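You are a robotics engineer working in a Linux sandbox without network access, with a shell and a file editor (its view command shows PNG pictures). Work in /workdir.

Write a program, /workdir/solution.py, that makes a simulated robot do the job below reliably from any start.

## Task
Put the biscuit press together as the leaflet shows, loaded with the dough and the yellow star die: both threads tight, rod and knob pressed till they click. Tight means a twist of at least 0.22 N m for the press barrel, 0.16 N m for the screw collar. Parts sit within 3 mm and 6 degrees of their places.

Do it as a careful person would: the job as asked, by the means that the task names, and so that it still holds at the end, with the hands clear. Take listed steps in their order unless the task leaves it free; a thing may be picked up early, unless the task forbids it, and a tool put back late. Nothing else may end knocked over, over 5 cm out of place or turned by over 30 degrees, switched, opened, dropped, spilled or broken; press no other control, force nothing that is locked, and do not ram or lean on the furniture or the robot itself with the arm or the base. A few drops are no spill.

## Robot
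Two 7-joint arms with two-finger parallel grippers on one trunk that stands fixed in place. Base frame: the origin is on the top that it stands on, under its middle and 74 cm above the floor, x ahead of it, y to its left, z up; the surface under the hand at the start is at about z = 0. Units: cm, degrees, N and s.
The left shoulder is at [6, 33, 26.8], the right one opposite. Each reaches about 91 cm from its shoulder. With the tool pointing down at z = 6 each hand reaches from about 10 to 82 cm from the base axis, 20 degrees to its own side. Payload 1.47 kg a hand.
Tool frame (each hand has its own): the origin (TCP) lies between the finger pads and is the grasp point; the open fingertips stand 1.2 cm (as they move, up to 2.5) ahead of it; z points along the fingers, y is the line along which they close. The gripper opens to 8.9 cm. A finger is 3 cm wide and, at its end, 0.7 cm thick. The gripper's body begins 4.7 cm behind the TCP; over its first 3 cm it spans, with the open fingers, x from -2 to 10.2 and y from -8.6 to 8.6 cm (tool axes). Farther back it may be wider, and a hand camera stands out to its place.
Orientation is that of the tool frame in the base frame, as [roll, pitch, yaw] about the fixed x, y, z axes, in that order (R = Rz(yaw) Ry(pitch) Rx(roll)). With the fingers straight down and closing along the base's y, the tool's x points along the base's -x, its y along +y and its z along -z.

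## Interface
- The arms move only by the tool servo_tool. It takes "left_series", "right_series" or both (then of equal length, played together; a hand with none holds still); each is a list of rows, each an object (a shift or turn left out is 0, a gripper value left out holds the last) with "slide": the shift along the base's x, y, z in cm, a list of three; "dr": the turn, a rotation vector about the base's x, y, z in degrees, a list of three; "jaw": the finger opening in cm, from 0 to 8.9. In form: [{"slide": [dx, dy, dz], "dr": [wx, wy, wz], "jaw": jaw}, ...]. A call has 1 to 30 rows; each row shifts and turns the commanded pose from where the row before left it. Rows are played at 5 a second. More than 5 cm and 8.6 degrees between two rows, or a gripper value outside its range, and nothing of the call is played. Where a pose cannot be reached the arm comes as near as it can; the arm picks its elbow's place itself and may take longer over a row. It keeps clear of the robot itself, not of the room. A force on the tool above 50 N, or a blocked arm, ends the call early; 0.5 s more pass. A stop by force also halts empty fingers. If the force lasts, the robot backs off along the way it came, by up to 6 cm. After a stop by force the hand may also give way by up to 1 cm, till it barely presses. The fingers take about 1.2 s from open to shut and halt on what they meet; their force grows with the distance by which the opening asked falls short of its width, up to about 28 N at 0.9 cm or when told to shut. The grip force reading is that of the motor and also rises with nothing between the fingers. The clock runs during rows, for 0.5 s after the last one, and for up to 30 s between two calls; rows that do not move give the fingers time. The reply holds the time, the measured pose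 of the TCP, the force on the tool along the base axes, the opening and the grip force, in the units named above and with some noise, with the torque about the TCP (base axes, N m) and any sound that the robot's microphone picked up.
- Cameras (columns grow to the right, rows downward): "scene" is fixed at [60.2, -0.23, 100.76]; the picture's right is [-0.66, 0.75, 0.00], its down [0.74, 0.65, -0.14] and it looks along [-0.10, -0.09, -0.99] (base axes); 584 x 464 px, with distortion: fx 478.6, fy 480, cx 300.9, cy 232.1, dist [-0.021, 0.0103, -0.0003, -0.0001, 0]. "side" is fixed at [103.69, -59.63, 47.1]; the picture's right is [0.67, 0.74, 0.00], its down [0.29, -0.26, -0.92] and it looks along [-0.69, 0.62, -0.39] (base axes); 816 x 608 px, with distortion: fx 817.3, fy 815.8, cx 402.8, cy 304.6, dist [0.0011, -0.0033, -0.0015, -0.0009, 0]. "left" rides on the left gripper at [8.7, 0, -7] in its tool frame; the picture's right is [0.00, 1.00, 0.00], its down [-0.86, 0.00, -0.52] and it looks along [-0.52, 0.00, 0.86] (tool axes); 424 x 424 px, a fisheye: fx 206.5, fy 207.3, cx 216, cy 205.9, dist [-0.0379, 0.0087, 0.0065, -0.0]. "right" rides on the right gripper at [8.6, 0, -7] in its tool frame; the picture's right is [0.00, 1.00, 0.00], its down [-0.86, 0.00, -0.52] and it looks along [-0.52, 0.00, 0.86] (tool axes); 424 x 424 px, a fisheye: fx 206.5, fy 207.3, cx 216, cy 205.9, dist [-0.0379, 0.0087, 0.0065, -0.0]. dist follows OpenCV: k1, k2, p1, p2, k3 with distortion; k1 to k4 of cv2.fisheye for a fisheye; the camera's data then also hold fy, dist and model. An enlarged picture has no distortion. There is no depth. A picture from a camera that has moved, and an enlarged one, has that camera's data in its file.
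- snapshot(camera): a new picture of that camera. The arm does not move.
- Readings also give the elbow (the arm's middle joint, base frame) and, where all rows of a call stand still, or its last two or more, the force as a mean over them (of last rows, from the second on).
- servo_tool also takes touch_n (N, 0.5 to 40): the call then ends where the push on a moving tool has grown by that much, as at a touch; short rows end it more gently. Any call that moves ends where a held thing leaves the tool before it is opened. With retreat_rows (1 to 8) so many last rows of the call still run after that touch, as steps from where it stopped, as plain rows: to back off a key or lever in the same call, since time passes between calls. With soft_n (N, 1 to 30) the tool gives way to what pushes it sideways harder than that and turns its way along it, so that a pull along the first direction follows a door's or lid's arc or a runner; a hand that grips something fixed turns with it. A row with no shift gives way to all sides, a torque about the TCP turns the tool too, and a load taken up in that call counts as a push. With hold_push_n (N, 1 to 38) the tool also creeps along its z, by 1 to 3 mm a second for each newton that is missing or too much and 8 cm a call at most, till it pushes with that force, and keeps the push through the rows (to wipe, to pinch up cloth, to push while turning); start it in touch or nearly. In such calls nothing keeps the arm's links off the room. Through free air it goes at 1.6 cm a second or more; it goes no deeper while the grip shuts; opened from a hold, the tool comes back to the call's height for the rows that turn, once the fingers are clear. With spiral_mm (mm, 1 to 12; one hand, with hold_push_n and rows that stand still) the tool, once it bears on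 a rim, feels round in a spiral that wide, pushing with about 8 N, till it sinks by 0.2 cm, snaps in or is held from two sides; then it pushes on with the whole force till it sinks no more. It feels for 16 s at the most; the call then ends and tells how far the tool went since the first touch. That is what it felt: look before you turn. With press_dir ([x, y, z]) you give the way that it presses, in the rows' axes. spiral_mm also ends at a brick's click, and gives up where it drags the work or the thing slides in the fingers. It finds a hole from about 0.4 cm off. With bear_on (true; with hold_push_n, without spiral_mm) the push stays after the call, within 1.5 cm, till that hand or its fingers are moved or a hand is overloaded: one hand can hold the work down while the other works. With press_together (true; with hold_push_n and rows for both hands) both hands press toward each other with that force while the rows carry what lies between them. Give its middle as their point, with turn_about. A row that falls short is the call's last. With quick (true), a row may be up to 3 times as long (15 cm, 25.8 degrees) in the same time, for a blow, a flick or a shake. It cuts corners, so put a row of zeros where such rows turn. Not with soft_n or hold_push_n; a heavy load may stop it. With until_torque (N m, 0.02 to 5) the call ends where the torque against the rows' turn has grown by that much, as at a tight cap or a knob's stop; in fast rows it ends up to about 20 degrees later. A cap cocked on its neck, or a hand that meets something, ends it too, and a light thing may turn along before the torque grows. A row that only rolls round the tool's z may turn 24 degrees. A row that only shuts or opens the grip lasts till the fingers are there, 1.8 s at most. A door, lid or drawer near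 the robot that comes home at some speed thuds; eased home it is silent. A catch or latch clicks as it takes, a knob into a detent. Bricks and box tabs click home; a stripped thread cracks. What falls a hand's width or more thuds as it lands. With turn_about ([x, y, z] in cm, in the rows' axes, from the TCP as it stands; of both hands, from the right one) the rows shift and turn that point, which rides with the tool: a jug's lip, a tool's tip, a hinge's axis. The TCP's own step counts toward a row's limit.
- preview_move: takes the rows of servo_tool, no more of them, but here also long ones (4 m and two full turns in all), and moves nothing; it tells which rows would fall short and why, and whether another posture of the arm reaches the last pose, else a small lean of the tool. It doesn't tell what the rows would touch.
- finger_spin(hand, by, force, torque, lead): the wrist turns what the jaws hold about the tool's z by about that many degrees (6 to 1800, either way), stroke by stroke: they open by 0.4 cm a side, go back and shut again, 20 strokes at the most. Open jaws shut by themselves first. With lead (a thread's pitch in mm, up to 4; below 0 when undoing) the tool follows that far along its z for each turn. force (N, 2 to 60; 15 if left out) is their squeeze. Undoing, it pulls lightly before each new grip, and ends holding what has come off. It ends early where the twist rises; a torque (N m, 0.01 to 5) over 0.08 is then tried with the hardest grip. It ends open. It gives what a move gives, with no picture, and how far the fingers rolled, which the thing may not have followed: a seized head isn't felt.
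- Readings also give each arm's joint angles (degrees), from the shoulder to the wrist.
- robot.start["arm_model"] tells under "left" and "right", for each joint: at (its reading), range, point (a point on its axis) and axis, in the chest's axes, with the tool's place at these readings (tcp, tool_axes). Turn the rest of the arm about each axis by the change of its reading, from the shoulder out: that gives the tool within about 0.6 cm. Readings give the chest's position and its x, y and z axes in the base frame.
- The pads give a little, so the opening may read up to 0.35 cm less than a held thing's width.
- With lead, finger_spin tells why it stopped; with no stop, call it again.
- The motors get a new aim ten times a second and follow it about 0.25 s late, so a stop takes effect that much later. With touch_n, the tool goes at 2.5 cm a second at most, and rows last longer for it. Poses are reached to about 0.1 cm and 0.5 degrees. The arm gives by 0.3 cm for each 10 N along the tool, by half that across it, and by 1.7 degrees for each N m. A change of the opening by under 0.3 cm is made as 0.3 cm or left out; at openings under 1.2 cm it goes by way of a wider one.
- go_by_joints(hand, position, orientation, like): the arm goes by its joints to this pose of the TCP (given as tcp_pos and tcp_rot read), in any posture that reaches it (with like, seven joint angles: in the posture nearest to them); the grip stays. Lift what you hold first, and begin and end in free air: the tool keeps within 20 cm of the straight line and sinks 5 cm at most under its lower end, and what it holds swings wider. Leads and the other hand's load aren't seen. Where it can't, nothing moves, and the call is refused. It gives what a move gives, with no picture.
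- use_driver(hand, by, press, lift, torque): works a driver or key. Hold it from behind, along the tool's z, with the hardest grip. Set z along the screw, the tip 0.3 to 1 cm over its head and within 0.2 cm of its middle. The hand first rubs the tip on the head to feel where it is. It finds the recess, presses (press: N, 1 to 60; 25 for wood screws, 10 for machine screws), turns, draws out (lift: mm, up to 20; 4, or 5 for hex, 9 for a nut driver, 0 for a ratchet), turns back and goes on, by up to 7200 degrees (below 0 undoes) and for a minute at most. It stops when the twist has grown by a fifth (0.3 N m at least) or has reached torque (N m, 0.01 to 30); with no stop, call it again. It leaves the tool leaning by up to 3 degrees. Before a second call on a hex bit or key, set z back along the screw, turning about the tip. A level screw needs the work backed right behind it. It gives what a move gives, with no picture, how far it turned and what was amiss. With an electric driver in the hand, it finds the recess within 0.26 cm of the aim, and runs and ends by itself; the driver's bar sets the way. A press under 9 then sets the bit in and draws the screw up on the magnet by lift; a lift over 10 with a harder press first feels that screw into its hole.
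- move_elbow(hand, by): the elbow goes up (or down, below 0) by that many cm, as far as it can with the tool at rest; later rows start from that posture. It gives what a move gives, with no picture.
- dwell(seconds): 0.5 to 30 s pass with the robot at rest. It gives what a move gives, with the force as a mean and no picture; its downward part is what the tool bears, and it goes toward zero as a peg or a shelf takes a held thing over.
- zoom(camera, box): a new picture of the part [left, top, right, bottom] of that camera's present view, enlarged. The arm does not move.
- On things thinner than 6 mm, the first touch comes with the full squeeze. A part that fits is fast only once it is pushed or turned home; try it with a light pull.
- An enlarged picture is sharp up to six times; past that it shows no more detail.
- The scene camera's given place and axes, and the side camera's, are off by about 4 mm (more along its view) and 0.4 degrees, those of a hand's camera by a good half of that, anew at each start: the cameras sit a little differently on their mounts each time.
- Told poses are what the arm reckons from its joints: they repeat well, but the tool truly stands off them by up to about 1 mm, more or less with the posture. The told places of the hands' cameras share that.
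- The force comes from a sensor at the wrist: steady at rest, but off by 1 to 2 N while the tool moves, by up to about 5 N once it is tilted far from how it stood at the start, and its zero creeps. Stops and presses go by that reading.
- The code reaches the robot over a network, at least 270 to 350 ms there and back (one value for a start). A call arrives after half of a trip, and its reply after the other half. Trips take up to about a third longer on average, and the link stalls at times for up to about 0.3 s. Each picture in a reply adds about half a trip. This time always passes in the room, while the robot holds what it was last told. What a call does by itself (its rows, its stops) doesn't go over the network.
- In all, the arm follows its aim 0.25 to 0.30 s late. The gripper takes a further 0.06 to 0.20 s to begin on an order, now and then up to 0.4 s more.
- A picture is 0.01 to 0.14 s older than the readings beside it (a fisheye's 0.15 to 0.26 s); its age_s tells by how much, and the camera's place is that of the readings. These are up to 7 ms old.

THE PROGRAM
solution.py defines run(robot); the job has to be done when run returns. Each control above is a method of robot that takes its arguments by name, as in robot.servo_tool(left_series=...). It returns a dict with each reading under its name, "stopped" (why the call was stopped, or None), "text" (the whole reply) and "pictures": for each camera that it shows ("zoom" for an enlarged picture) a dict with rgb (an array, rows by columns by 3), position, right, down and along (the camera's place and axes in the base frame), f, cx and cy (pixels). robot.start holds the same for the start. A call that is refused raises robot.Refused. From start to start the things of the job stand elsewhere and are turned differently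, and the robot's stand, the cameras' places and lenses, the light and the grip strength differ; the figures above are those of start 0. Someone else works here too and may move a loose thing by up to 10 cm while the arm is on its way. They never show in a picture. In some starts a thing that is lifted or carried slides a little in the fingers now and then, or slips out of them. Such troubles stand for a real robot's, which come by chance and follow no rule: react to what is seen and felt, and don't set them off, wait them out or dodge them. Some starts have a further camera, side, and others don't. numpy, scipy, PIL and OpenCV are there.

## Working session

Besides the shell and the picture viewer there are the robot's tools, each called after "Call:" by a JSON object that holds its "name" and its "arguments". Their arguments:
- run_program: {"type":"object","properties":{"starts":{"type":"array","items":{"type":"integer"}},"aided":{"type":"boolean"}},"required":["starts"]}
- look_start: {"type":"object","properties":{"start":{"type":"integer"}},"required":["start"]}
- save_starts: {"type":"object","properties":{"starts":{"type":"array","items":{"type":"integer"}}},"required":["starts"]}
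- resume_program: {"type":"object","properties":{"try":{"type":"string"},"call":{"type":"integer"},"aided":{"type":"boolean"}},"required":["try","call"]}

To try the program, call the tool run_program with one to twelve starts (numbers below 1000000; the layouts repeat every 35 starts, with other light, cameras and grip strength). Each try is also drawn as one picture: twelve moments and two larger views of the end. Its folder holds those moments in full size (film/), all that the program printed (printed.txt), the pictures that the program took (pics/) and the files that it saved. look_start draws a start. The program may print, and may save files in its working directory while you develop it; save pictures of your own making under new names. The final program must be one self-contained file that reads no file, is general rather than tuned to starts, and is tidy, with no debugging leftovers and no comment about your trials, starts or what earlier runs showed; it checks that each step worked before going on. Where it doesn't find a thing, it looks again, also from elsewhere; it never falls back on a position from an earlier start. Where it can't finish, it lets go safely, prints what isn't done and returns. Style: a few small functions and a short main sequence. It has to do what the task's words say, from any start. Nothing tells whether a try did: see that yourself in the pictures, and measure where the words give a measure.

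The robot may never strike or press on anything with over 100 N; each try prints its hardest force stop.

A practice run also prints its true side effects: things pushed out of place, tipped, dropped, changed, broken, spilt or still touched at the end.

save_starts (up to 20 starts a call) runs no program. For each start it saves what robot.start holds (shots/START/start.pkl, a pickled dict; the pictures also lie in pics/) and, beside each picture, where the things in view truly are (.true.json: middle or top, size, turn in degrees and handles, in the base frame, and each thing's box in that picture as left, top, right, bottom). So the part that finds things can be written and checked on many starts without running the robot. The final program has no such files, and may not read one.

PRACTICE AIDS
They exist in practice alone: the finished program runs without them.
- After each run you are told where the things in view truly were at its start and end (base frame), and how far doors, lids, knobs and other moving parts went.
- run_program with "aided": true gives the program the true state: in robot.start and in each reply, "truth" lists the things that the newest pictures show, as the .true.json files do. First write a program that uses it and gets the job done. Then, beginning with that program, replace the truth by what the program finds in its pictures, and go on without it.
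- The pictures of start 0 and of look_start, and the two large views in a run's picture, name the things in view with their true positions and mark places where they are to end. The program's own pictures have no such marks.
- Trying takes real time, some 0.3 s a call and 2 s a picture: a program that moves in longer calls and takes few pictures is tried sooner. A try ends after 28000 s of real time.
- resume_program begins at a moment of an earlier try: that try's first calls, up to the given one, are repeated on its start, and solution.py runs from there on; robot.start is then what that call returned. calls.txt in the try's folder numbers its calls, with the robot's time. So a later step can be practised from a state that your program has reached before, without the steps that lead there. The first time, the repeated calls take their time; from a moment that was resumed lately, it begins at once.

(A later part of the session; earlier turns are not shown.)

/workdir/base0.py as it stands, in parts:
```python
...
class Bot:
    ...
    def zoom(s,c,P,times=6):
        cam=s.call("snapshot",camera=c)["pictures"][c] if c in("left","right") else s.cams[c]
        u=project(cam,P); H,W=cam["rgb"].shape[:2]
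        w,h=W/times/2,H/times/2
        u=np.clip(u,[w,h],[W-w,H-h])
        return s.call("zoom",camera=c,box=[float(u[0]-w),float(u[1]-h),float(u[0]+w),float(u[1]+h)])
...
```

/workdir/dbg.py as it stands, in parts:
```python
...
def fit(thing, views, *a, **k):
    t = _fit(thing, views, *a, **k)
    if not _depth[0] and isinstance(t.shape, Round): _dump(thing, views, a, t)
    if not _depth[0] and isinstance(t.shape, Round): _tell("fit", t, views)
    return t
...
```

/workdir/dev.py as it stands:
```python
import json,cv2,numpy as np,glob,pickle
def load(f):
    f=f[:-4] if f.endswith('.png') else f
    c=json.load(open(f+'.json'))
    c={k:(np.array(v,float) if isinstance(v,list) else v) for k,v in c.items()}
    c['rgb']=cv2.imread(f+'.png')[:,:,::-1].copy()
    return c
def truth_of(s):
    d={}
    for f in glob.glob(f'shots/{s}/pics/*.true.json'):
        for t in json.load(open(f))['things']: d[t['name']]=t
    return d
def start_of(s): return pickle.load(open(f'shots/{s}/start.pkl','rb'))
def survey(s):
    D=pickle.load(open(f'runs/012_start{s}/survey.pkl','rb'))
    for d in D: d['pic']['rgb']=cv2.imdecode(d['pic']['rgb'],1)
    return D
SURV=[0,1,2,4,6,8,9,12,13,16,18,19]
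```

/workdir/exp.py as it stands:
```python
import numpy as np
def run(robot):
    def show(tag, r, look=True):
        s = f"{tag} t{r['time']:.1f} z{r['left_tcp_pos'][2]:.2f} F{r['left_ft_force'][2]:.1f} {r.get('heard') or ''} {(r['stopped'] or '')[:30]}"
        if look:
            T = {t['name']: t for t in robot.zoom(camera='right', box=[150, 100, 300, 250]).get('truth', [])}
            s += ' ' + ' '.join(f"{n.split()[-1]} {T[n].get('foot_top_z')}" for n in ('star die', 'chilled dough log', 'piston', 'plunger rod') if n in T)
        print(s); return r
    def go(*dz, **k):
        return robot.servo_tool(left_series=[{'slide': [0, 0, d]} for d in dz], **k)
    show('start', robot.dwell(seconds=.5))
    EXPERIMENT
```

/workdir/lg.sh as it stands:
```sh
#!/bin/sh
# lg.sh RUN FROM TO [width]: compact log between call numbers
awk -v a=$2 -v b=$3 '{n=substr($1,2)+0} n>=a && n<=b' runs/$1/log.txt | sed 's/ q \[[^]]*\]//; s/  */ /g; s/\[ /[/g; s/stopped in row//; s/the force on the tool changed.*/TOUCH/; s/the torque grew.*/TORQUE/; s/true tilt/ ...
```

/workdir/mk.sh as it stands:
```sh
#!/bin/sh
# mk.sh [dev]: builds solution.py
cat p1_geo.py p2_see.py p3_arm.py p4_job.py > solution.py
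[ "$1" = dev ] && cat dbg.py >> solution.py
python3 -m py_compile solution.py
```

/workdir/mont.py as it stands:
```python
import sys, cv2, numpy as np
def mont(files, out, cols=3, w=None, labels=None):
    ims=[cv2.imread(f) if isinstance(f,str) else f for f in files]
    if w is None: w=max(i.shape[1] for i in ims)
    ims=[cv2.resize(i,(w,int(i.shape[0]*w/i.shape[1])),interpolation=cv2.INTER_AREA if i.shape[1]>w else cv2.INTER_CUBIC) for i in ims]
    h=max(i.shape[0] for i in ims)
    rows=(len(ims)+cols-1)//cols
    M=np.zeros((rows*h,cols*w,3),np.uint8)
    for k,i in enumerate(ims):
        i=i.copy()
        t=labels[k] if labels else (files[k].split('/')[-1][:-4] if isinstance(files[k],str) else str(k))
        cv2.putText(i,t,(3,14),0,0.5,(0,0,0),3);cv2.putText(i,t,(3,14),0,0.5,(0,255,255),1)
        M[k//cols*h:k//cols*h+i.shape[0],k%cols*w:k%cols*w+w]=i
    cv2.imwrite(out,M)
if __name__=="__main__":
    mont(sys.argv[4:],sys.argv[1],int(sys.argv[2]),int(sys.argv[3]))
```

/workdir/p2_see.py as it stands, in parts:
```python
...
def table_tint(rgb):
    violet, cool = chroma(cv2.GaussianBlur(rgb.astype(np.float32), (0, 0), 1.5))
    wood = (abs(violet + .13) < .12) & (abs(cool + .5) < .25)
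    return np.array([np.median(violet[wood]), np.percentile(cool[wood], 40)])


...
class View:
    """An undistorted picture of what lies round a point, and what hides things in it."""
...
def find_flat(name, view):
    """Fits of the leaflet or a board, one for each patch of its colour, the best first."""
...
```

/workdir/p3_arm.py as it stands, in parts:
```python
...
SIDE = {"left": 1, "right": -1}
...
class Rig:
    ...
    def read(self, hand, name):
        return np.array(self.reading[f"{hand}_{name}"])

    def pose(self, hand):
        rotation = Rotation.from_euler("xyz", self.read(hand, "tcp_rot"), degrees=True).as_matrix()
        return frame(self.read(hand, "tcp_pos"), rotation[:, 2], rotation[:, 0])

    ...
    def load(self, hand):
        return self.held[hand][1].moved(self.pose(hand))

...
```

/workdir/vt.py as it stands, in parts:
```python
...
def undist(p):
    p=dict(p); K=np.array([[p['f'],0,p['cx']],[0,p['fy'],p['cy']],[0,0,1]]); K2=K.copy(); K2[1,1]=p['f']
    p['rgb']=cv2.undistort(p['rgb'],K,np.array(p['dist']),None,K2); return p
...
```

View /workdir/runs/051_start55/film.png

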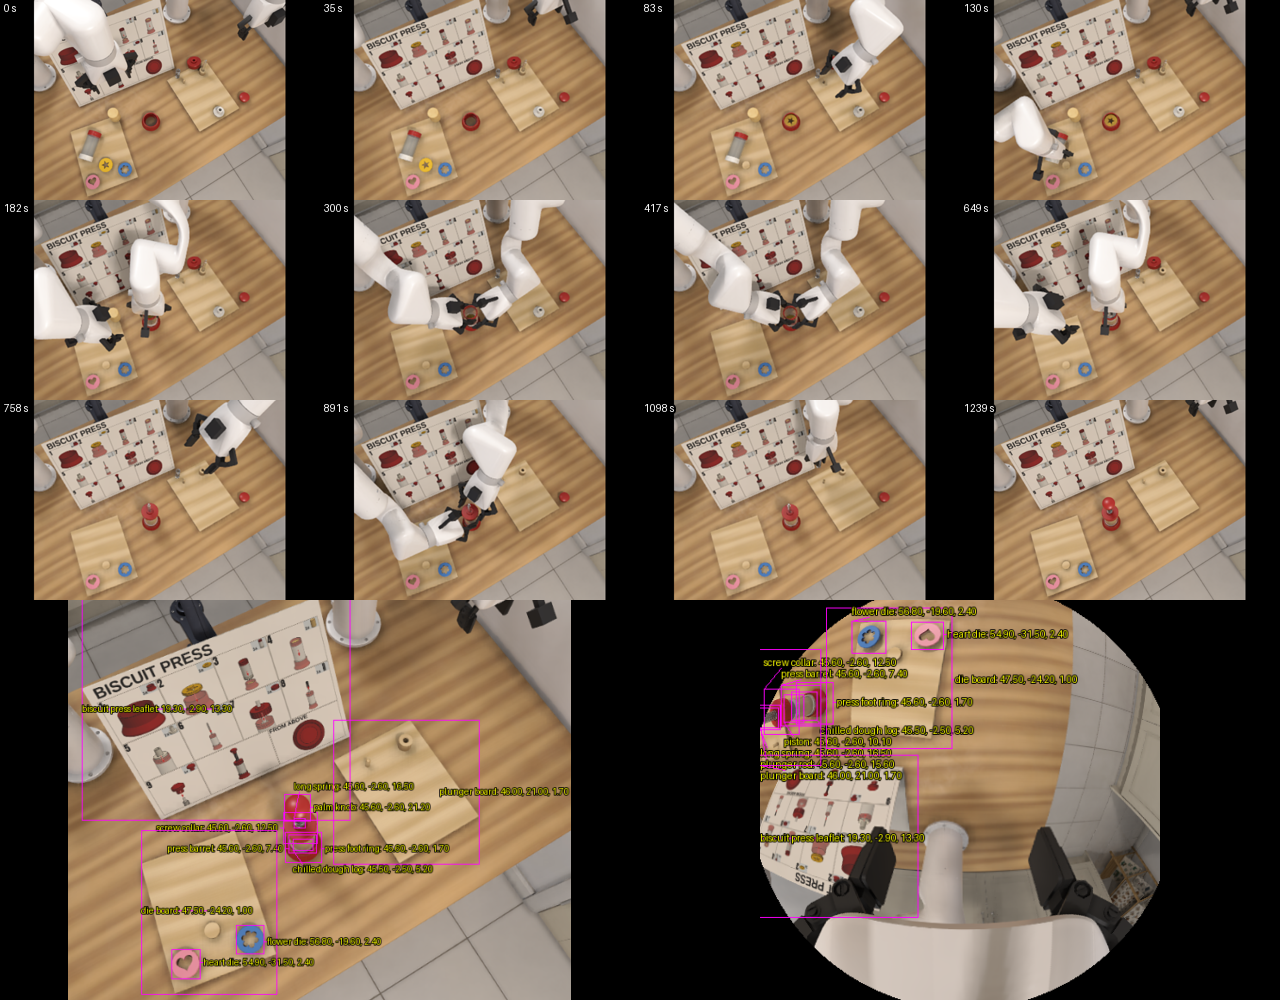

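```bash
cd /workdir && cat vt.py && cat > /tmp/c.py <<'E'
exec(open('rf.py').read())
import glob,re
run='051_start55'
zs=sorted(glob.glob(f'runs/{run}/pics/*_zoom.png'),key=lambda f:int(f.split('/')[-1].split('_')[0]))
lines=[l for l in open(f'runs/{run}/calls.txt') if 'zoom' in l]
print(lines[:2])
tint=table_tint(load(zs[0])['rgb'])
p0=load(zs[0]); first=None
for l,z in zip(lines,zs):
    p=load(z)
    if abs(p['f']-p0['f'])<1 and np.allclose(p['position'],p0['position'],atol=.1):
        v=View(p,tint,np.array([42.,0,0]))
        if first is None: first=find_flat('leaflet',v)[0]
        t=fit(first,[v],(2,2,.01,.01,.01,3),1.5)
        print(l.split()[0],t.middle.round(2),np.degrees(np.arctan2(t.pose[1,1],t.pose[0,1])).round(1),round(t.score,2))
E
python3 - < /tmp/c.py
```

```text
import time
from dev import *
from mont import mont
exec(open('p1_geo.py').read()); exec(open('p2_see.py').read())
np.set_printoptions(precision=2,suppress=True,linewidth=200)
NAME={"press foot ring":"ring","star die":"die","press barrel":"barrel","chilled dough log":"dough","piston":"piston","plunger rod":"rod","screw collar":"collar","long spring":"spring","palm knob":"knob","flower die":"blue die","heart die":"pink die","die board":"die board","plunger board":"rod board","biscuit press leaflet":"leaflet"}
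def undist(p):
    p=dict(p); K=np.array([[p['f'],0,p['cx']],[0,p['fy'],p['cy']],[0,0,1]]); K2=K.copy(); K2[1,1]=p['f']
    p['rgb']=cv2.undistort(p['rgb'],K,np.array(p['dist']),None,K2); return p
def tint_of(p,fish=False):
    C=chroma(cv2.GaussianBlur(p['rgb'].astype(np.float32),(0,0),1.5)).reshape(2,-1)
    w=(abs(C[0]+.13)<.12)&(abs(C[1]+.5)<.25)
    return np.array([np.median(C[0][w]),np.percentile(C[1][w],40)])
def draw(view,things,crop=None,up=1):
    im=cv2.resize(view.rgb.clip(0,255).astype(np.uint8)[:,:,::-1],None,fx=up,fy=up,interpolation=cv2.INTER_CUBIC).copy()
    for t,c in zip(things,[(0,255,0),(255,255,0)]*20):
        for u in (view.edges(t,t.shape.reach/12)[1]+.5)*up-.5: cv2.circle(im,(int(u[0]*16),int(u[1]*16)),14,c,-1,cv2.LINE_AA,4)
    return im
def placed(shape,middle,axis):
    return Thing(shape,frame(np.array(middle)-unit(axis)*shape.middle[2],axis))
exec(open('p3_arm.py').read())
def rpose(r,h): 
    T=np.eye(4); T[:3,:3]=Rotation.from_euler('xyz',r[h+'_tcp_rot'],degrees=True).as_matrix(); T[:3,3]=r[h+'_tcp_pos']; return T
['5 10.7 s zoom\n', '6 11.5 s zoom\n']
5 [21.16 -3.5  13.2 ] 85.5 0.78
6 [21.17 -3.5  13.2 ] 85.4 0.78
61 [21.17 -3.51 13.2 ] 85.4 0.81
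109 [21.16 -3.51 13.2 ] 85.4 0.8
216 [21.16 -3.51 13.2 ] 85.4 0.8
251 [21.16 -3.51 13.2 ] 85.4 0.81
284 [21.16 -3.51 13.2 ] 85.4 0.81
317 [21.16 -3.51 13.2 ] 85.4 0.81
342 [21.16 -3.51 13.2 ] 85.4 0.81
364 [21.16 -3.51 13.2 ] 85.4 0.81
493 [21.16 -3.51 13.2 ] 85.4 0.81
537 [21.16 -3.51 13.2 ] 85.4 0.81
```

```bash
cd /workdir && sh lg.sh 051_start55 0 6 200; ls runs/051_start55/film | head -30; ls runs/051_start55/pics | head -8; cat > /tmp/c.py <<'E'
exec(open('rf.py').read())
import glob
for f in ['shots/20/pics/000_scene.png']+glob.glob('runs/051_start55/pics/000_scene.png'):
    try: p=undist(load(f))
    except Exception as e: print(e); continue
    v=View(p,table_tint(p['rgb']),np.array([42.,0,0]))
    t=find_flat('leaflet',v)[0]
    print(f,t.middle.round(2),np.degrees(np.arctan2(t.pose[1,1],t.pose[0,1])).round(1),round(t.score,2))
E
python3 - < /tmp/c.py
```

```text
[0] > do_step ['die']
[0] > survey ['press', 'die']
[1] t3 L joints [39.31 33.42 32.07] F [0.3 0.2 0.2] Mz 0.01 op 8.88 0.1 
[2] t6 L joints [34.98 31.03 31.96] F [-0.2 0.2 0.3] Mz 0.0 op 8.88 0.1 
[3] t8 R joints [39.51 -25.15 32.73] F [-0.1 0.2 -0.4] Mz 0.0 op 8.88 0.1 
[4] t10 R joints [34.98 -38. 31.99] F [-0.6 -0.4 -0.5] Mz 0.0 op 8.88 0.0 
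00_0s.png
01_35s.png
02_83s.png
03_130s.png
04_182s.png
05_300s.png
06_417s.png
07_649s.png
08_758s.png
09_891s.png
10_1098s.png
11_1239s.png
000_left.json
000_left.png
000_right.json
000_right.png
000_scene.json
000_scene.png
000_side.json
000_side.png
shots/20/pics/000_scene.png [19.94 -3.29 13.2 ] 84.0 0.63
runs/051_start55/pics/000_scene.png [20.4  -3.34 13.2 ] 83.5 0.65
```

```bash
cd /workdir && head -6 runs/051_start55/log.txt | cut -c1-200; cat > /tmp/c.py <<'E'
exec(open('rf.py').read())
import pickle
s=pickle.load(open('shots/20/start.pkl','rb'))
for h in SIDE: print(h,s[h+'_tcp_pos'],s[h+'_joint angles'],s[h+'_elbow'])
a=[cv2.imread(f'runs/051_start55/film/{n}.png') for n in ('00_0s','01_35s')]
b=cv2.imread('runs/051_start55/pics/000_side.png')
print(a[0].shape)
im=np.hstack(a)
b=cv2.resize(b,(im.shape[1],int(b.shape[0]*im.shape[1]/b.shape[1])))
cv2.imwrite('v/a.jpg',np.vstack([im,b[:700]]))
E
python3 - < /tmp/c.py
```

```text
[0] > do_step ['die']
[0] > survey ['press', 'die']
[1] t3 L joints [39.31 33.42 32.07] F [0.3 0.2 0.2] Mz 0.01 op 8.88 0.1 q [-10 -29   8 129   3  80  87]   
[2] t6 L joints [34.98 31.03 31.96] F [-0.2  0.2  0.3] Mz 0.0 op 8.88 0.1 q [  5 -37   0 134   0  83   4]   
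[3] t8 R joints [ 39.51 -25.15  32.73] F [-0.1  0.2 -0.4] Mz 0.0 op 8.88 0.1 q [ 21 -26  -7 126  -2  80 -75]   
[4] t10 R joints [ 34.98 -38.    31.99] F [-0.6 -0.4 -0.5] Mz 0.0 op 8.88 0.0 q [ -9 -36  -1 134   0  82  -9]   
left [33.39, 20.49, 34.77] [62.8, -39.5, -25.5, 127.3, -15.9, 89.4, -137.3] [1.19, 47.41, 52.42]
right [38.96, -3.99, 30.36] [36.3, -7.8, 4.8, 113.0, 0.6, 74.8, -139.1] [6.7, -31.9, 56.51]
(400, 640, 3)
```

View /workdir/v/a.jpg

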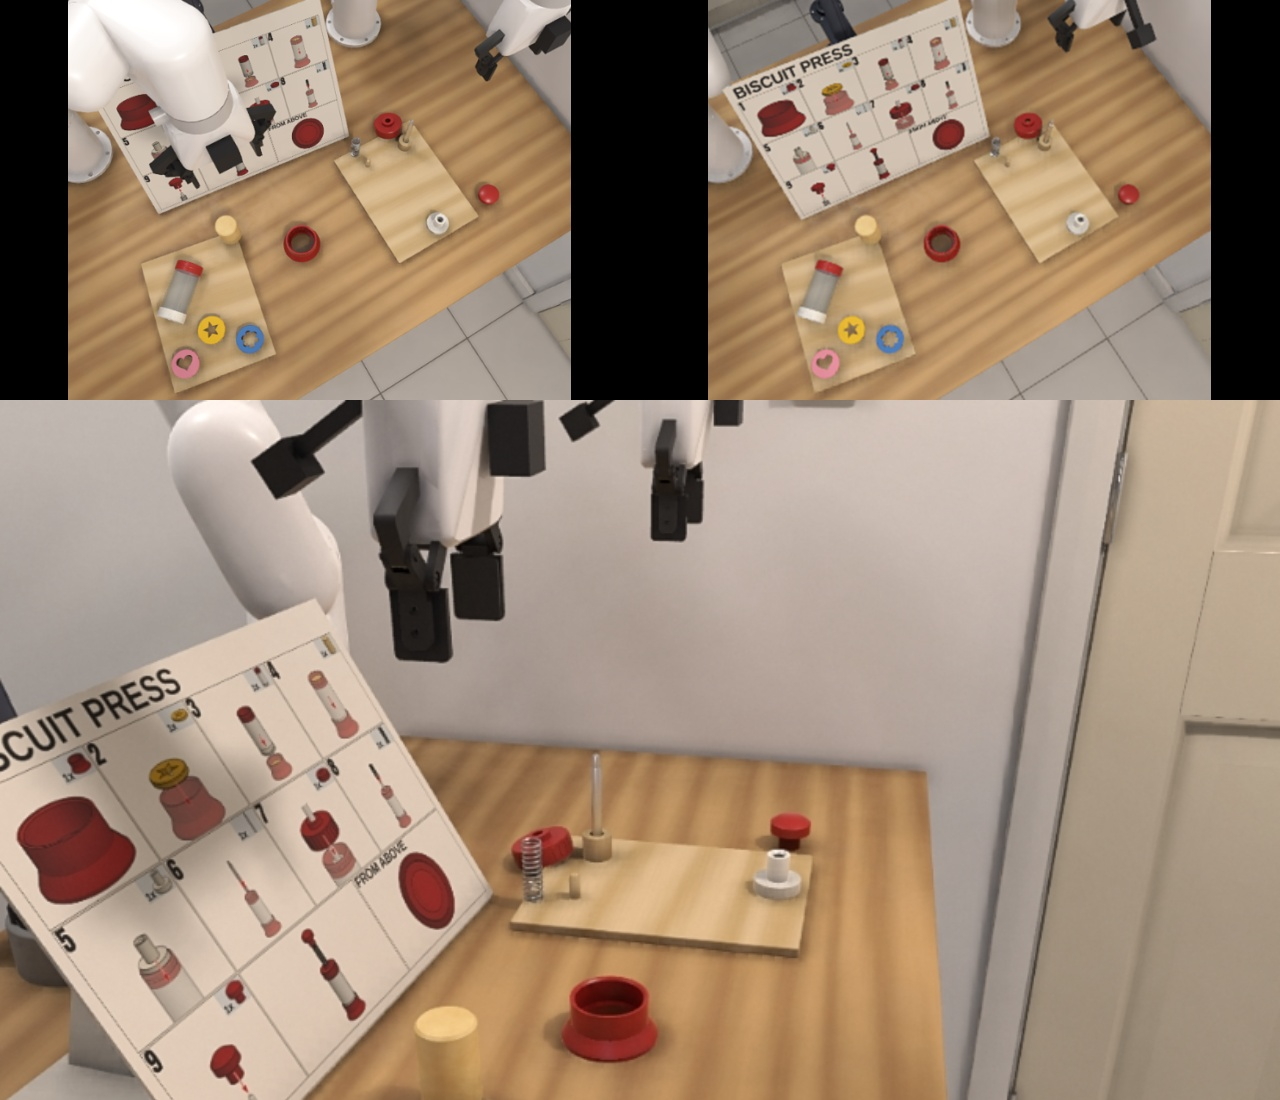

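```bash
cd /workdir && awk -v a=258 -v b=284 '{n=substr($1,2)+0} n>=a && n<=b' runs/051_start22/log.txt | sed 's/  */ /g; s/F \[[^]]*\]//; s/Mz.*op//' | grep -v " rec \| fit " | cut -c1-150; echo; awk -v a=326 -v b=350 '{n=substr($1,2)+0} n>=a && n<=b' runs/051_start55/log.txt | sed 's/  */ /g; s/F \[[^]]*\]//; s/Mz.*op//' | grep -v " rec \| fit " | cut -c1-150; sh lg.sh 051_start58 228 262 130 | grep -v " rec \| fit "
```

```text
[258] easiest -> ('right', 'z', array([ 0.38, -0. , -0.92]), 'x', array([0.89, 0.26, 0.37]), array([ 55., 46., 30., 80., -50., 62., 87.])) 0.1s
[259] t568 R joints [29.39 28.87 9.13]   4.6 0.1 q [ 56 46 29 80 -50 62 87] 
[260] t571 R 11 rows [31.04 28.89 5.28]   4.6 0.0 q [ 55 50 27 80 -51 58 88] 
[261] t574 R jaw 0.0 [31.06 28.88 5.3 ]   1.92 27.8 q [ 55 50 27 80 -51 58 88] 
[263] t578 R 10 rows [31.06 28.89 14.33]   1.92 27.7 q [ 55 43 29 78 -46 66 82] 
[263] > put_in ['right', 'piston']
[263] > line_up ['right', 'piston']
[264] t580 L jaw 8.9 [35.02 38.02 31.97]   8.89 0.1 q [ -9 -36 0 134 0 82 -10] 
[265] t582 L joints [34.99 38.02 37.96]   8.89 0.0 q [ -9 -34 0 123 0 92 -10] 
[266] t584 L joints [48.67 19.07 37.94]   8.89 0.0 q [ -3 -10 2 110 39 83 83] 
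[267] t586 L joints [48.68 19.18 28.18]   8.89 0.1 q [ -2 -8 2 123 41 70 74] 
[267] SETBACK in line_up there is no free way for the arm
[267] > recover []
[269] t591 L jaw 8.9 [48.66 19.13 28.19]   8.89 0.1 q [ -2 -8 2 123 41 70 74] 
[269] > do_step ['piston']
[269] > survey ['press', 'piston']
[270] t592 L joints [48.7 19.09 38.03]   8.89 0.1 q [ -2 -10 1 110 39 82 83] 
[271] t595 L joints [35.04 38.02 37.99]   8.89 0.0 q [-10 -34 0 123 0 92 -10] 
[272] t596 L joints [35.01 38.03 32.01]   8.89 0.1 q [-10 -36 0 134 0 82 -10] 
[273] t599 R joints [44.81 -9.9 24.97]   1.92 28.1 q [ 32 -1 9 116 -23 72 36] 
[274] t601 R joints [ 34.91 -37.93 32. ]   1.92 28.0 q [ -9 -36 0 134 0 83 -9] 
[276] > put_in ['right', 'piston']
[276] > line_up ['right', 'piston']
[277] t605 L jaw 8.9 [35.04 38.01 31.99]   8.89 0.1 q [-10 -36 0 134 0 82 -10] 
[278] t608 L joints [48.63 19.09 28.27]   8.89 0.0 q [ -1 -8 2 123 41 70 74] 
[279] t611 R joints [48.68 2.43 19.55]   1.92 28.1 q [ 39 18 1 100 -1 63 5] 
[282] t614 R 1 rows [48.56 2.51 19.43]   1.92 27.9 q [ 39 15 1 105 0 56 5] 
[284] > lower ['right', 'piston']

[326] t683 R 12 rows [32.22 25.25 3.55]   8.4 0.1 q [ 71 43 -1 90 -22 43 86] 
[327] t686 R jaw 0.0 [32.2 25.25 3.56]   5.68 27.0 q [ 71 43 -1 90 -22 43 86] 
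[329] t691 R 10 rows [32.19 25.24 12.57]   5.68 27.7 q [ 70 34 0 88 -20 53 83] 
[329] > put_in ['right', 'collar']
[329] > line_up ['right', 'collar']
[330] t693 L jaw 8.9 [35.02 38. 32. ]   8.88 0.0 q [ -9 -36 0 134 0 82 -10] 
[331] t695 L joints [35.04 38.01 38.03]   8.88 0.0 q [ -9 -34 0 123 0 92 -10] 
[332] t698 L joints [45.55 14.08 36.48]   8.88 0.1 q [ 6 -16 1 119 39 75 87] 
[332] SETBACK in line_up there is no free way for the arm
[332] > recover []
[334] t702 L jaw 8.9 [45.54 14.13 36.48]   8.88 0.0 q [ 6 -16 1 119 39 75 87] 
[335] t707 R 11 rows [29.27 25.28 22.15]   5.68 28.0 q [ 72 28 2 83 -19 66 82] 
[335] > do_step ['collar']
[335] > survey ['press', 'collar']
[336] t709 L joints [45.47 14.04 48.01]   8.88 0.2 q [ 5 -13 0 99 38 90 97] 
[337] t712 L joints [41.61 26.07 47.04]   8.88 0.1 q [ -3 -20 0 100 19 98 44] 
[338] t714 L joints [34.96 38.01 48.09]   8.88 0.1 q [ -9 -27 0 100 0 107 -10] 
[339] t715 L joints [34.98 37.98 31.98]   8.88 0.0 q [ -9 -36 -1 134 0 82 -9] 
[340] t718 R joints [ 35.79 -20.25 18.15]   5.68 27.1 q [ 34 -1 4 127 -19 85 47] 
[341] t720 R joints [ 34.93 -37.98 32. ]   5.68 27.4 q [ 32 -43 -28 133 -19 87 11] 
[343] > put_in ['right', 'collar']
[343] > line_up ['right', 'collar']
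[344] t723 L jaw 8.9 [34.99 38. 32. ]   8.88 0.0 q [ -9 -36 -1 134 0 82 -9] 
[345] t726 L joints [45.6 14.03 36.49]   8.88 0.1 q [ 6 -16 1 119 39 76 87] 
[346] t728 R joints [45.48 -2.32 25.62]   5.68 27.1 q [ 40 5 -2 106 0 69 3] 
[349] t731 R 1 rows [45.4 -2.66 25.52]   5.68 27.3 q [ 39 4 -2 107 0 68 3] 
[229] t485 R joints [29.54 -24.93 9.16] F [0.1 -0.3 0.5] Mz -0.02 op 6.68 0.1 
[230] t489 R 16 rows [29.33 -26.53 3.26] F [0. 0.1 0.3] Mz -0.01 op 6.68 0.0 
[231] t491 R jaw 4.5 [29.32 -26.52 3.26] F [0. -0.2 0.6] Mz 0.0 op 4.48 0.1 
[232] t493 R jaw 3.5 [29.33 -26.52 3.3 ] F [-0.3 -0.3 1.1] Mz -0.01 op 3.6 2.2 
[234] t498 R 10 rows [29.32 -26.5 12.32] F [-0.1 -0.4 -0.7] Mz -0.01 op 3.6 3.1 
[234] > hand_over ['right', 'dough']
[235] t499 R joints [29.29 -26.54 17.87] F [0.1 -0.2 -0.7] Mz -0.02 op 3.6 3.1 
[236] t501 R joints [47.96 -2.02 23.75] F [-0.8 0. -0.2] Mz -0.11 op 3.6 3.2 
[237] t503 L jaw 6.7 [34.99 38.01 32.02] F [-0.1 -0.2 -0.3] Mz 0.0 op 6.64 0.1 
[238] t506 L joints [48.02 10.85 34.94] F [-0.1 -0.8 -0.1] Mz 0.02 op 6.64 0.0 
[240] t508 L 4 rows [48.05 6.05 30.36] F [0.2 -0.7 -0.1] Mz -0.03 op 6.64 0.1 
[242] t510 L 1 rows [48.09 5.2 29.77] F [-0.2 -0.4 -0.1] Mz 0.01 op 6.64 0.0 
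[243] t513 L 11 rows [48.08 2.16 26.63] F [0.1 -0.7 0. ] Mz -0.01 op 6.64 0.0 
[244] t515 L jaw 4.5 [48.1 2.16 26.65] F [-0.1 -0.7 -0.2] Mz 0.01 op 4.52 0.1 
[245] REFUSED servo_tool the dough slipped from the fingers {}
[245] SETBACK in hand_over the dough slipped from the fingers
[245] > recover []
[247] t521 L jaw 5.4 [48.1 2.16 26.6 ] F [0.2 -0.4 0.2] Mz -0.02 op 5.44 0.0 
[248] t523 R jaw 5.5 [48.06 -2.04 23.84] F [-0.7 0.4 0.7] Mz -0.1 op 5.47 0.0 
[249] t528 L 11 rows [48.12 9.08 33.85] F [-0.1 -1. -0.2] Mz 0.01 op 5.44 0.0 
[249] > do_step ['dough']
[249] > survey ['press', 'dough']
[250] t531 L joints [35.01 38.07 32.05] F [-0.1 -0.4 -0.7] Mz -0.01 op 5.44 0.0 
[251] t534 R joints [34.99 -38.06 32. ] F [-0.1 0.1 0.4] Mz -0.02 op 5.47 0.0 
[254] > pick_up ['dough']
[255] t540 L jaw 6.7 [35.04 38.04 32.06] F [0.2 -0.6 -0.8] Mz 0.01 op 6.71 0.1 
[256] t543 L joints [55.39 0.9 19.44] F [0.1 -0.6 -0.5] Mz -0.01 op 6.71 0.0 
[258] t546 L joints [53.37 2.15 10.84] F [0.1 -0.3 -0.3] Mz 0.0 op 6.71 0.1 
[260] t549 L joints [55.42 0.89 9.55] F [-0.2 -0.2 -0.5] Mz -0.01 op 6.71 0.1 
[261] t553 L 16 rows [55.39 0.88 3.31] F [-0.1 -0.4 -0.4] Mz 0.0 op 6.71 0.0 
[262] t555 L jaw 4.5 [55.38 0.88 3.3 ] F [0. -0.4 -0.4] Mz 0.0 op 4.52 0.1 
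```

```bash
cd /workdir && sed -n 243,249p runs/051_start58/calls.txt; ls runs/051_start58 | grep -v "^[ov][0-9]" ; ls runs/051_start58/film; grep -l "SETBACK in hand_over the dough" runs/*/log.txt; grep -c "> hand_over \['[a-z]*', 'dough" runs/*/log.txt | grep -v ":0"; sh lg.sh 051_start58 239 242; cat om.py; cat mkexp.sh
```

```text
243 513.2 s servo_tool
244 515.3 s servo_tool
245 516.9 s servo_tool
246 518.7 s dwell
247 520.7 s servo_tool
248 523.0 s servo_tool
249 527.8 s servo_tool
calls.txt
film
film.png
fits.pkl
log.txt
pics
printed.txt
solution.py
00_0s.png
01_34s.png
02_85s.png
03_136s.png
04_189s.png
05_309s.png
06_430s.png
07_661s.png
08_774s.png
09_906s.png
10_1117s.png
11_1263s.png
runs/049_start23/log.txt
runs/051_start58/log.txt
runs/018_start4/log.txt:1
runs/021_start9/log.txt:1
runs/022_start36/log.txt:1
runs/022_start39/log.txt:1
runs/027_start36/log.txt:1
runs/033_start74/log.txt:1
runs/049_start23/log.txt:2
runs/051_start58/log.txt:2
[239] fit dough sc 0.85 foot [48.23 -2.41 21.79] tilt 44.6 err [0.12 -0.34 -0.11] tt 45 ['239_left']
[239] fit dough sc 0.86 foot [48.25 -2.51 21.73] tilt 44.4 err [0.12 -0.44 -0.16] tt 45 ['239_left']
[240] t508 L 4 rows [48.05 6.05 30.36] F [0.2 -0.7 -0.1] Mz -0.03 op 6.64 0.1 
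[241] fit dough sc 0.88 foot [48.23 -2.57 21.72] tilt 43.8 err [0.11 -0.52 -0.15] tt 45 ['239_left', '241_left']
[241] fit dough sc 0.89 foot [48.22 -2.68 21.65] tilt 43.2 err [0.1 -0.65 -0.19] tt 45 ['239_left', '241_left']
[242] t510 L 1 rows [48.09 5.2 29.77] F [-0.2 -0.4 -0.1] Mz 0.01 op 6.64 0.0 
# om.py H run/tag ... : montage of overlays into v/a.jpg
import cv2,sys,glob,numpy as np
H=int(sys.argv[1]); ims=[]
for a in sys.argv[2:]:
    if '/' in a: run,a=a.split('/')
    for f in sorted(glob.glob(f'runs/{run}/o{a}*.jpg'))[:1]:
        i=cv2.imread(f); i=cv2.resize(i,(int(i.shape[1]*H/i.shape[0]),H)); cv2.putText(i,a,(4,16),0,.55,(255,255,255),2); ims.append(i)
rows=[[]]
for i in ims:
    if sum(x.shape[1] for x in rows[-1])+i.shape[1]>1700: rows.append([])
    rows[-1].append(i)
rows=[np.hstack(r) for r in rows]; W=max(r.shape[1] for r in rows)
cv2.imwrite('v/a.jpg',np.vstack([np.pad(r,((0,0),(0,W-r.shape[1]),(0,0))) for r in rows]))
#!/bin/sh
# mkexp.sh 'python statements (one line each, ; separated)'
python3 - "$1" <<'P'
import sys
open('solution.py','w').write(open('exp.py').read().replace('EXPERIMENT',sys.argv[1].replace('\n','\n    ')))
P
```

```bash
cd /workdir && n=$(grep "SETBACK in hand_over the dough" runs/049_start23/log.txt | head -1 | tr -d '[]' | cut -d' ' -f1); sh lg.sh 049_start23 $((n-16)) $((n+4)) 140; python3 om.py 400 051_start58/239 241 252 253
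```

```text
[238] t512 R joints [29.5 -24.99 9.26] F [-0.6 0.2 0.6] Mz 0.06 op 6.69 0.1 
[239] t516 R 16 rows [29.16 -26.39 3.38] F [-0.4 0.2 0.4] Mz 0.05 op 6.69 0.2 
[240] t518 R jaw 4.5 [29.15 -26.38 3.39] F [-0.6 0.2 0.6] Mz 0.06 op 4.48 0.1 
[241] t520 R jaw 3.5 [29.16 -26.37 3.41] F [-0.5 0.5 1.7] Mz 0.05 op 3.58 2.8 
[243] t525 R 10 rows [29.15 -26.37 12.29] F [-0.6 -0.1 -0.6] Mz 0.04 op 3.65 3.6 
[243] > hand_over ['right', 'dough']
[244] t526 R joints [29.18 -26.45 18.02] F [-0.6 0.1 -0.6] Mz 0.04 op 3.65 3.3 
[245] t528 R joints [47.97 -2.11 23.92] F [0. 0.3 -0.6] Mz -0.04 op 3.58 2.7 
[246] t530 L jaw 6.7 [34.99 38.02 31.99] F [-0.1 -0.1 -0.1] Mz 0.01 op 6.66 0.0 
[247] t533 L joints [48.01 10.86 34.93] F [-0.4 -1.2 0.1] Mz 0.04 op 6.66 0.1 
[248] fit dough sc 0.84 foot [47.61 -2.55 22.1 ] tilt 44.6 ['248_left']
[248] fit dough sc 0.88 foot [47.64 -2.99 21.81] tilt 42.4 ['248_left']
[249] t535 L 4 rows [47.96 5.93 30.76] F [-0.1 -1.3 0.4] Mz 0.01 op 6.66 0.0 
[250] fit dough sc 0.87 foot [47.62 -2.63 22.11] tilt 44.3 ['248_left', '250_left']
[250] fit dough sc 0.86 foot [47.62 -2.62 22.11] tilt 44.4 ['248_left', '250_left']
[251] t537 L 1 rows [48.05 5.05 29.99] F [-0.6 -1.1 0.4] Mz 0.05 op 6.66 0.0 
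[252] t540 L 11 rows [48.07 2.2 27.15] F [-0.3 -0.9 0.4] Mz 0.04 op 6.66 0.1 
[253] t542 L jaw 4.5 [48.09 2.22 27.15] F [-0.4 -1.2 0.5] Mz 0.06 op 4.51 0.0 
[254] REFUSED servo_tool the dough slipped from the fingers {}
[254] SETBACK in hand_over the dough slipped from the fingers
[254] > recover []
[256] t548 L jaw 5.5 [48.06 2.24 27.21] F [-0.3 -1. 0.6] Mz 0.04 op 5.5 0.1 
[257] t550 R jaw 5.5 [48.03 -2.1 23.96] F [-0.6 0.3 0.4] Mz -0.08 op 5.47 0.1 
[258] t554 L 11 rows [47.98 9.11 34.37] F [-0.5 -1.1 0. ] Mz 0.06 op 5.5 0.0 
[258] > do_step ['dough']
[258] > survey ['press', 'dough']
```

View /workdir/v/a.jpg

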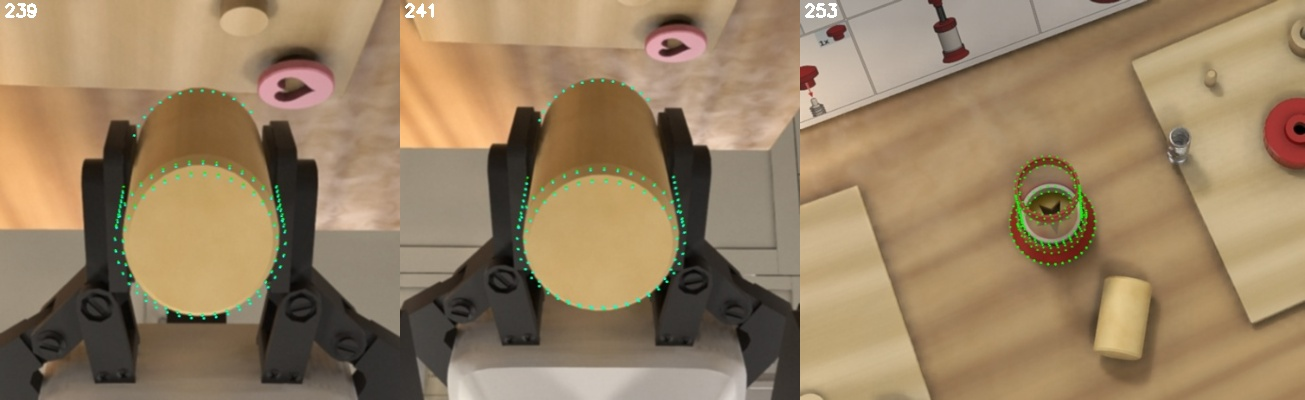

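```bash
cd /workdir && cat exp.py; cat mkres.sh; for r in 033_start74 027_start36 022_start39; do n=$(grep "> hand_over \['[a-z]*', 'dough" runs/$r/log.txt | head -1 | tr -d '[]' | cut -d' ' -f1); sh lg.sh $r $((n+1)) $((n+15)) 110 | grep -v " fit "; echo; done; sh lg.sh 051_start58 266 282 110 | grep -v " fit "
```

```text
import numpy as np
def run(robot):
    def show(tag, r, look=True):
        s = f"{tag} t{r['time']:.1f} z{r['left_tcp_pos'][2]:.2f} F{r['left_ft_force'][2]:.1f} {r.get('heard') or ''} {(r['stopped'] or '')[:30]}"
        if look:
            T = {t['name']: t for t in robot.zoom(camera='right', box=[150, 100, 300, 250]).get('truth', [])}
            s += ' ' + ' '.join(f"{n.split()[-1]} {T[n].get('foot_top_z')}" for n in ('star die', 'chilled dough log', 'piston', 'plunger rod') if n in T)
        print(s); return r
    def go(*dz, **k):
        return robot.servo_tool(left_series=[{'slide': [0, 0, d]} for d in dz], **k)
    show('start', robot.dwell(seconds=.5))
    EXPERIMENT
#!/bin/sh
# mkres.sh START 'stmts run with rig before the job' : dev build that can be resumed mid-way
sh mk.sh dev
python3 - "$1" "$2" <<'P'
import sys,pickle
st=pickle.load(open(f'shots/{sys.argv[1]}/start.pkl','rb'))
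open('solution.py','a').write(f'''
from numpy import array
_AM={st["arm_model"]!r}
_rinit=Rig.__init__
def _ri(rig,robot):
    class P:
        Refused=robot.Refused
        def __getattr__(s,k): return getattr(robot,k)
    p=P(); pics={{c:robot.snapshot(camera=c)["pictures"][c] for c in ("scene","left","right")}}
    p.start={{**robot.dwell(seconds=.5),"pictures":pics,"arm_model":_AM}}
    _rinit(rig,p)
    {sys.argv[2] or "pass"}
Rig.__init__=_ri
''')
P
[227] t475 R joints [37.95 -10.85 17.86] F [-0.1 0.1 -2.2] Mz -0.01 op 3.6 2.5 
[228] t477 R joints [48.04 -1.98 23.71] F [-1. 0.3 -1.8] Mz -0.14 op 3.6 2.4 
[229] t479 L jaw 6.7 [35.01 38.03 31.97] F [-0.8 0.6 -0.4] Mz -0.01 op 6.67 0.1 
[230] t482 L joints [47.97 10.88 34.88] F [0. 1. 0.] Mz -0.01 op 6.67 0.1 
[232] t484 L 4 rows [48.07 5.81 29.79] F [-1. 0.8 -0.3] Mz 0.09 op 6.67 0.1 
[234] t486 L 1 rows [47.97 5.41 29.33] F [-0.5 0.9 -0.4] Mz 0.04 op 6.67 0.0 
[235] t489 L 11 rows [47.9 2.37 26.52] F [-0.6 0.7 -0.4] Mz 0.05 op 6.67 0.0 
[236] t491 L jaw 4.5 [47.91 2.4 26.51] F [-0.5 0.8 -0.3] Mz 0.05 op 4.49 0.0 
[237] t493 L jaw 3.5 [47.98 2.4 26.53] F [0.1 0.6 -0.1] Mz 0.08 op 3.55 2.4 
[239] t497 R jaw 5.9 [48. -2.03 23.68] F [-0.7 0.2 -1. ] Mz -0.09 op 5.83 0.1 
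[240] t499 R 5 rows [47.95 -8.47 30.08] F [-1.1 0.5 -1.2] Mz -0.14 op 5.83 0.1 
[241] t502 R joints [34.97 -38.05 32.03] F [0.1 0.3 -0.7] Mz 0.0 op 5.83 0.1 
[241] > put_in ['left', 'dough']
[241] > line_up ['left', 'dough']

[264] t547 R joints [45.76 -13.71 19.82] F [0.8 0.1 -0.9] Mz 0.0 op 3.55 2.9 
[265] t550 R joints [48.04 -2.47 23.81] F [-0.1 0.4 -3.5] Mz -0.01 op 3.55 2.6 
[266] t552 L jaw 6.7 [35. 38. 32.] F [-0.1 0.5 0. ] Mz -0.02 op 6.69 0.1 
[267] t554 L joints [48.05 12.7 32.85] F [-0.7 0.5 0.9] Mz 0.08 op 6.69 0.0 
[269] t557 L 4 rows [47.97 6.19 29.07] F [-0.7 0.5 0.6] Mz 0.08 op 6.69 0.1 
[271] t558 L 1 rows [48.11 5.49 28.71] F [-0.8 0.3 0.7] Mz 0.1 op 6.69 0.1 
[272] t562 L 11 rows [47.97 2.02 26.09] F [-0.5 0.3 0.5] Mz 0.07 op 6.69 0.0 
[273] t564 L jaw 4.5 [47.96 2.05 26.09] F [-0.4 0.2 0.6] Mz 0.04 op 4.48 0.1 
[274] t566 L jaw 3.5 [47.97 2.06 26.18] F [0.1 0.5 1. ] Mz 0.04 op 3.55 1.2 
[275] t568 R jaw 5.9 [48.01 -2.45 23.77] F [0. 0.5 -2.7] Mz 0.0 op 5.93 0.0 
[276] t570 R 5 rows [48.02 -9.81 29. ] F [0.2 0.4 -2.2] Mz 0.04 op 5.93 0.0 
[277] t573 R joints [35.02 -38.04 32.02] F [0.7 0.3 -0.1] Mz 0.01 op 5.93 0.2 
[277] > put_in ['left', 'dough']
[277] > line_up ['left', 'dough']
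[278] t575 R jaw 8.9 [35. -38.05 32. ] F [0.9 0.1 0. ] Mz 0.0 op 8.87 0.1 

[240] t479 R joints [38.14 -10.93 17.88] F [-0.2 0.3 -1.1] Mz 0.02 op 3.59 2.6 
[241] t482 R joints [48.03 -2. 23.76] F [0.2 0.4 -0.9] Mz 0.03 op 3.59 3.0 
[242] t484 L jaw 6.7 [34.98 37.96 32.02] F [0. -0.1 -0.1] Mz -0.01 op 6.64 0.1 
[243] t487 L joints [48.01 10.9 34.88] F [-0.1 0.1 0.2] Mz -0.05 op 6.64 0.1 
[245] t489 L 4 rows [47.95 6.05 30.66] F [-0.2 0.1 0.2] Mz -0.03 op 6.64 0.1 
[247] t491 L 1 rows [48.05 5.4 30.03] F [-0.3 0. 0.1] Mz -0.03 op 6.64 0.0 
[248] t494 L 11 rows [48.01 2.48 27.1 ] F [0. 0.1 0.1] Mz -0.05 op 6.64 0.1 
[249] t496 L jaw 4.5 [48.01 2.51 27.1 ] F [-0.1 0.1 0.1] Mz -0.05 op 4.43 0.0 
[250] t498 L jaw 3.5 [48.02 2.51 27.1 ] F [0.1 0.1 0.3] Mz -0.05 op 3.56 2.3 
[251] t500 R jaw 5.9 [47.99 -1.98 23.78] F [0.2 0. -0.2] Mz 0.03 op 5.91 0.1 
[252] t502 R 5 rows [47.98 -8.34 30.22] F [-0.1 0.2 -0.3] Mz 0.0 op 5.91 0.0 
[253] t505 R joints [34.99 -38.07 32.07] F [-0.3 0.3 -0.2] Mz 0.02 op 5.91 0.1 
[253] > put_in ['left', 'dough']
[253] > line_up ['left', 'dough']
[254] t507 R jaw 8.9 [35.01 -38.03 32.05] F [-0.1 0.2 -0.3] Mz 0.02 op 8.88 0.0 

[266] t564 L joints [55.43 0.77 17.75] F [0. -0.5 -1. ] Mz 0.0 op 3.53 2.6 
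[267] t567 L joints [47.99 1.98 23.63] F [-0.3 -0.7 -0.9] Mz 0.02 op 3.53 2.4 
[268] t569 R jaw 6.7 [35.01 -38.01 31.99] F [-0.3 -0.2 0.4] Mz -0.01 op 6.68 0.1 
[269] t572 R joints [48. -10.84 34.95] F [-0.7 0.4 0.8] Mz -0.08 op 6.68 0.2 
[271] t574 R 4 rows [48.01 -6.08 30. ] F [-0.9 0.3 1.1] Mz -0.1 op 6.68 0.0 
[273] t576 R 1 rows [48. -5.34 29.52] F [-1. 0.2 0.6] Mz -0.12 op 6.68 0.1 
[274] t579 R 11 rows [47.99 -2.36 26.51] F [-0.8 0.4 0.9] Mz -0.1 op 6.68 0.1 
[275] t582 R jaw 4.5 [48. -2.39 26.5 ] F [-0.6 0.3 0.9] Mz -0.08 op 4.48 0.2 
[276] t583 R jaw 3.5 [47.97 -2.39 26.5 ] F [-1.8 -0.3 0.9] Mz -0.06 op 3.53 1.1 
[278] t587 L jaw 5.9 [48.04 1.98 23.63] F [0.1 -0.8 0.1] Mz -0.02 op 5.89 0.1 
[279] t589 L 5 rows [48.06 8.41 30.07] F [0.1 -1. -0.1] Mz -0.02 op 5.89 0.1 
[280] t592 L joints [34.98 38.01 31.99] F [0. -0.3 0. ] Mz 0.0 op 5.89 0.1 
[280] > put_in ['right', 'dough']
[280] > line_up ['right', 'dough']
[281] t594 L jaw 8.9 [34.98 38.02 31.9 ] F [-0.3 -0.2 -0.1] Mz -0.01 op 8.87 0.0 
[282] t598 L joints [44. 16.18 28.3 ] F [0. -0.8 -0.3] Mz 0.0 op 8.87 0.0 
```

```bash
cd /workdir && cat > solution.py <<'E'
def run(robot):
    def show(tag, r):
        s = f"{tag} t{r['time']:.1f} " + " ".join(f"{h[0]} op{r[h+'_opening']} g{r[h+'_grip_force']} F{r[h+'_ft_force']}" for h in ("left","right")) + f" {r.get('heard') or ''} {(r['stopped'] or '')[:80]}"
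        T = {t['name']: t for t in robot.zoom(camera='left', box=[100, 100, 330, 330]).get('truth', [])}
        print(s, T.get('chilled dough log', {}).get('centre'))
    show('start', robot.dwell(seconds=.5))
    show('wait', robot.dwell(seconds=3))
    show('shut', robot.servo_tool(left_series=[{'jaw': 3.5}, {}, {}, {}]))
    for k in range(3): show('wait', robot.dwell(seconds=.5))
E
```

```text
(no output)
```

Call:
{"name": "resume_program", "arguments": {"try": "051_start58", "call": 244, "aided": true}}

```text
start 58: the program ran to its end; ended at 529 s after 12 calls; force stops 0; side effects: none; picture: runs/052_start58/film.png
truly, at the start (base frame, cm): press foot ring middle [43.9, -0.3, 1.7], turned 116.0 degrees; star die middle [50.8, -24.6, 2.4], turned 87.0 degrees; chilled dough log middle [27.6, -26.5, 2.0], turned -98.0 degrees; piston middle [59.8, 20.1, 2.4], turned 61.0 degrees; long spring middle [42.8, 11.8, 3.8], turned 19.0 degrees; press barrel middle [41.6, -22.4, 3.5], turned -112.0 degrees; plunger rod middle [38.0, 26.0, 6.3], turned 90.0 degrees; screw collar middle [45.4, 21.8, 2.3], turned 150.0 degrees; palm knob middle [55.7, 34.6, 1.6], turned 122.0 degrees; flower die middle [55.1, -18.8, 2.4], turned 87.0 degrees; die board middle [46.3, -24.3, 1.0], turned 87.0 degrees; heart die middle [54.4, -30.8, 2.4], turned 87.0 degrees; plunger board middle [46.0, 21.0, 1.7], turned 90.0 degrees; biscuit press leaflet middle [18.7, 0.6, 13.3], turned 88.0 degrees
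truly, at the end (base frame, cm): press foot ring middle [40.0, -1.0, 1.7], turned 133.0 degrees; star die middle [40.0, -0.9, 1.8], turned 133.0 degrees; chilled dough log middle [54.0, 8.0, 2.0], turned 137.0 degrees; piston middle [59.8, 20.1, 2.4], turned 61.0 degrees; long spring middle [42.8, 11.8, 3.8], turned 19.0 degrees; press barrel middle [40.0, -1.0, 7.3], turned 34.0 degrees; plunger rod middle [38.0, 26.0, 6.3], turned 90.0 degrees; screw collar middle [45.4, 21.8, 2.3], turned 150.0 degrees; palm knob middle [55.7, 34.6, 1.6], turned 122.0 degrees; flower die middle [55.1, -18.8, 2.4], turned 87.0 degrees; die board middle [46.3, -24.3, 1.0], turned 87.0 degrees; plunger board middle [46.0, 21.0, 1.7], turned 90.0 degrees; biscuit press leaflet middle [18.7, 0.6, 13.3], turned 88.0 degrees; heart die middle [54.4, -30.8, 2.4], turned 87.0 degrees
start t516.5 l op4.52 g0.1 F[0.0, -0.6, 0.1] r op3.6 g3.3 F[-0.8, 0.1, -0.2]   [48.1, 0.1, 24.1]
wait t520.8 l op4.52 g0.0 F[0.3, -0.6, 0.0] r op3.6 g3.0 F[-0.8, -0.1, -0.2]   [48.1, 0.1, 24.1]
shut t522.9 l op3.11 g16.8 F[0.3, -0.8, -0.1] r op3.47 g0.2 F[-0.6, 0.1, 0.6]  stopped in row 3 (right hand): the held thing left the tool; the commanded pose  [49.9, 3.0, 4.3]
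wait t524.7 l op3.44 g0.0 F[0.0, -0.7, 0.0] r op3.47 g0.0 F[-0.7, 0.2, 0.9]   [54.0, 8.1, 2.0]
wait t526.4 l op3.44 g0.1 F[0.1, -1.0, 0.1] r op3.47 g0.0 F[-0.9, 0.0, 0.7]   [54.0, 8.0, 2.0]
wait t528.1 l op3.44 g0.1 F[0.0, -0.7, -0.1] r op3.47 g0.1 F[-1.1, 0.0, 0.8]   [54.0, 8.0, 2.0]
```

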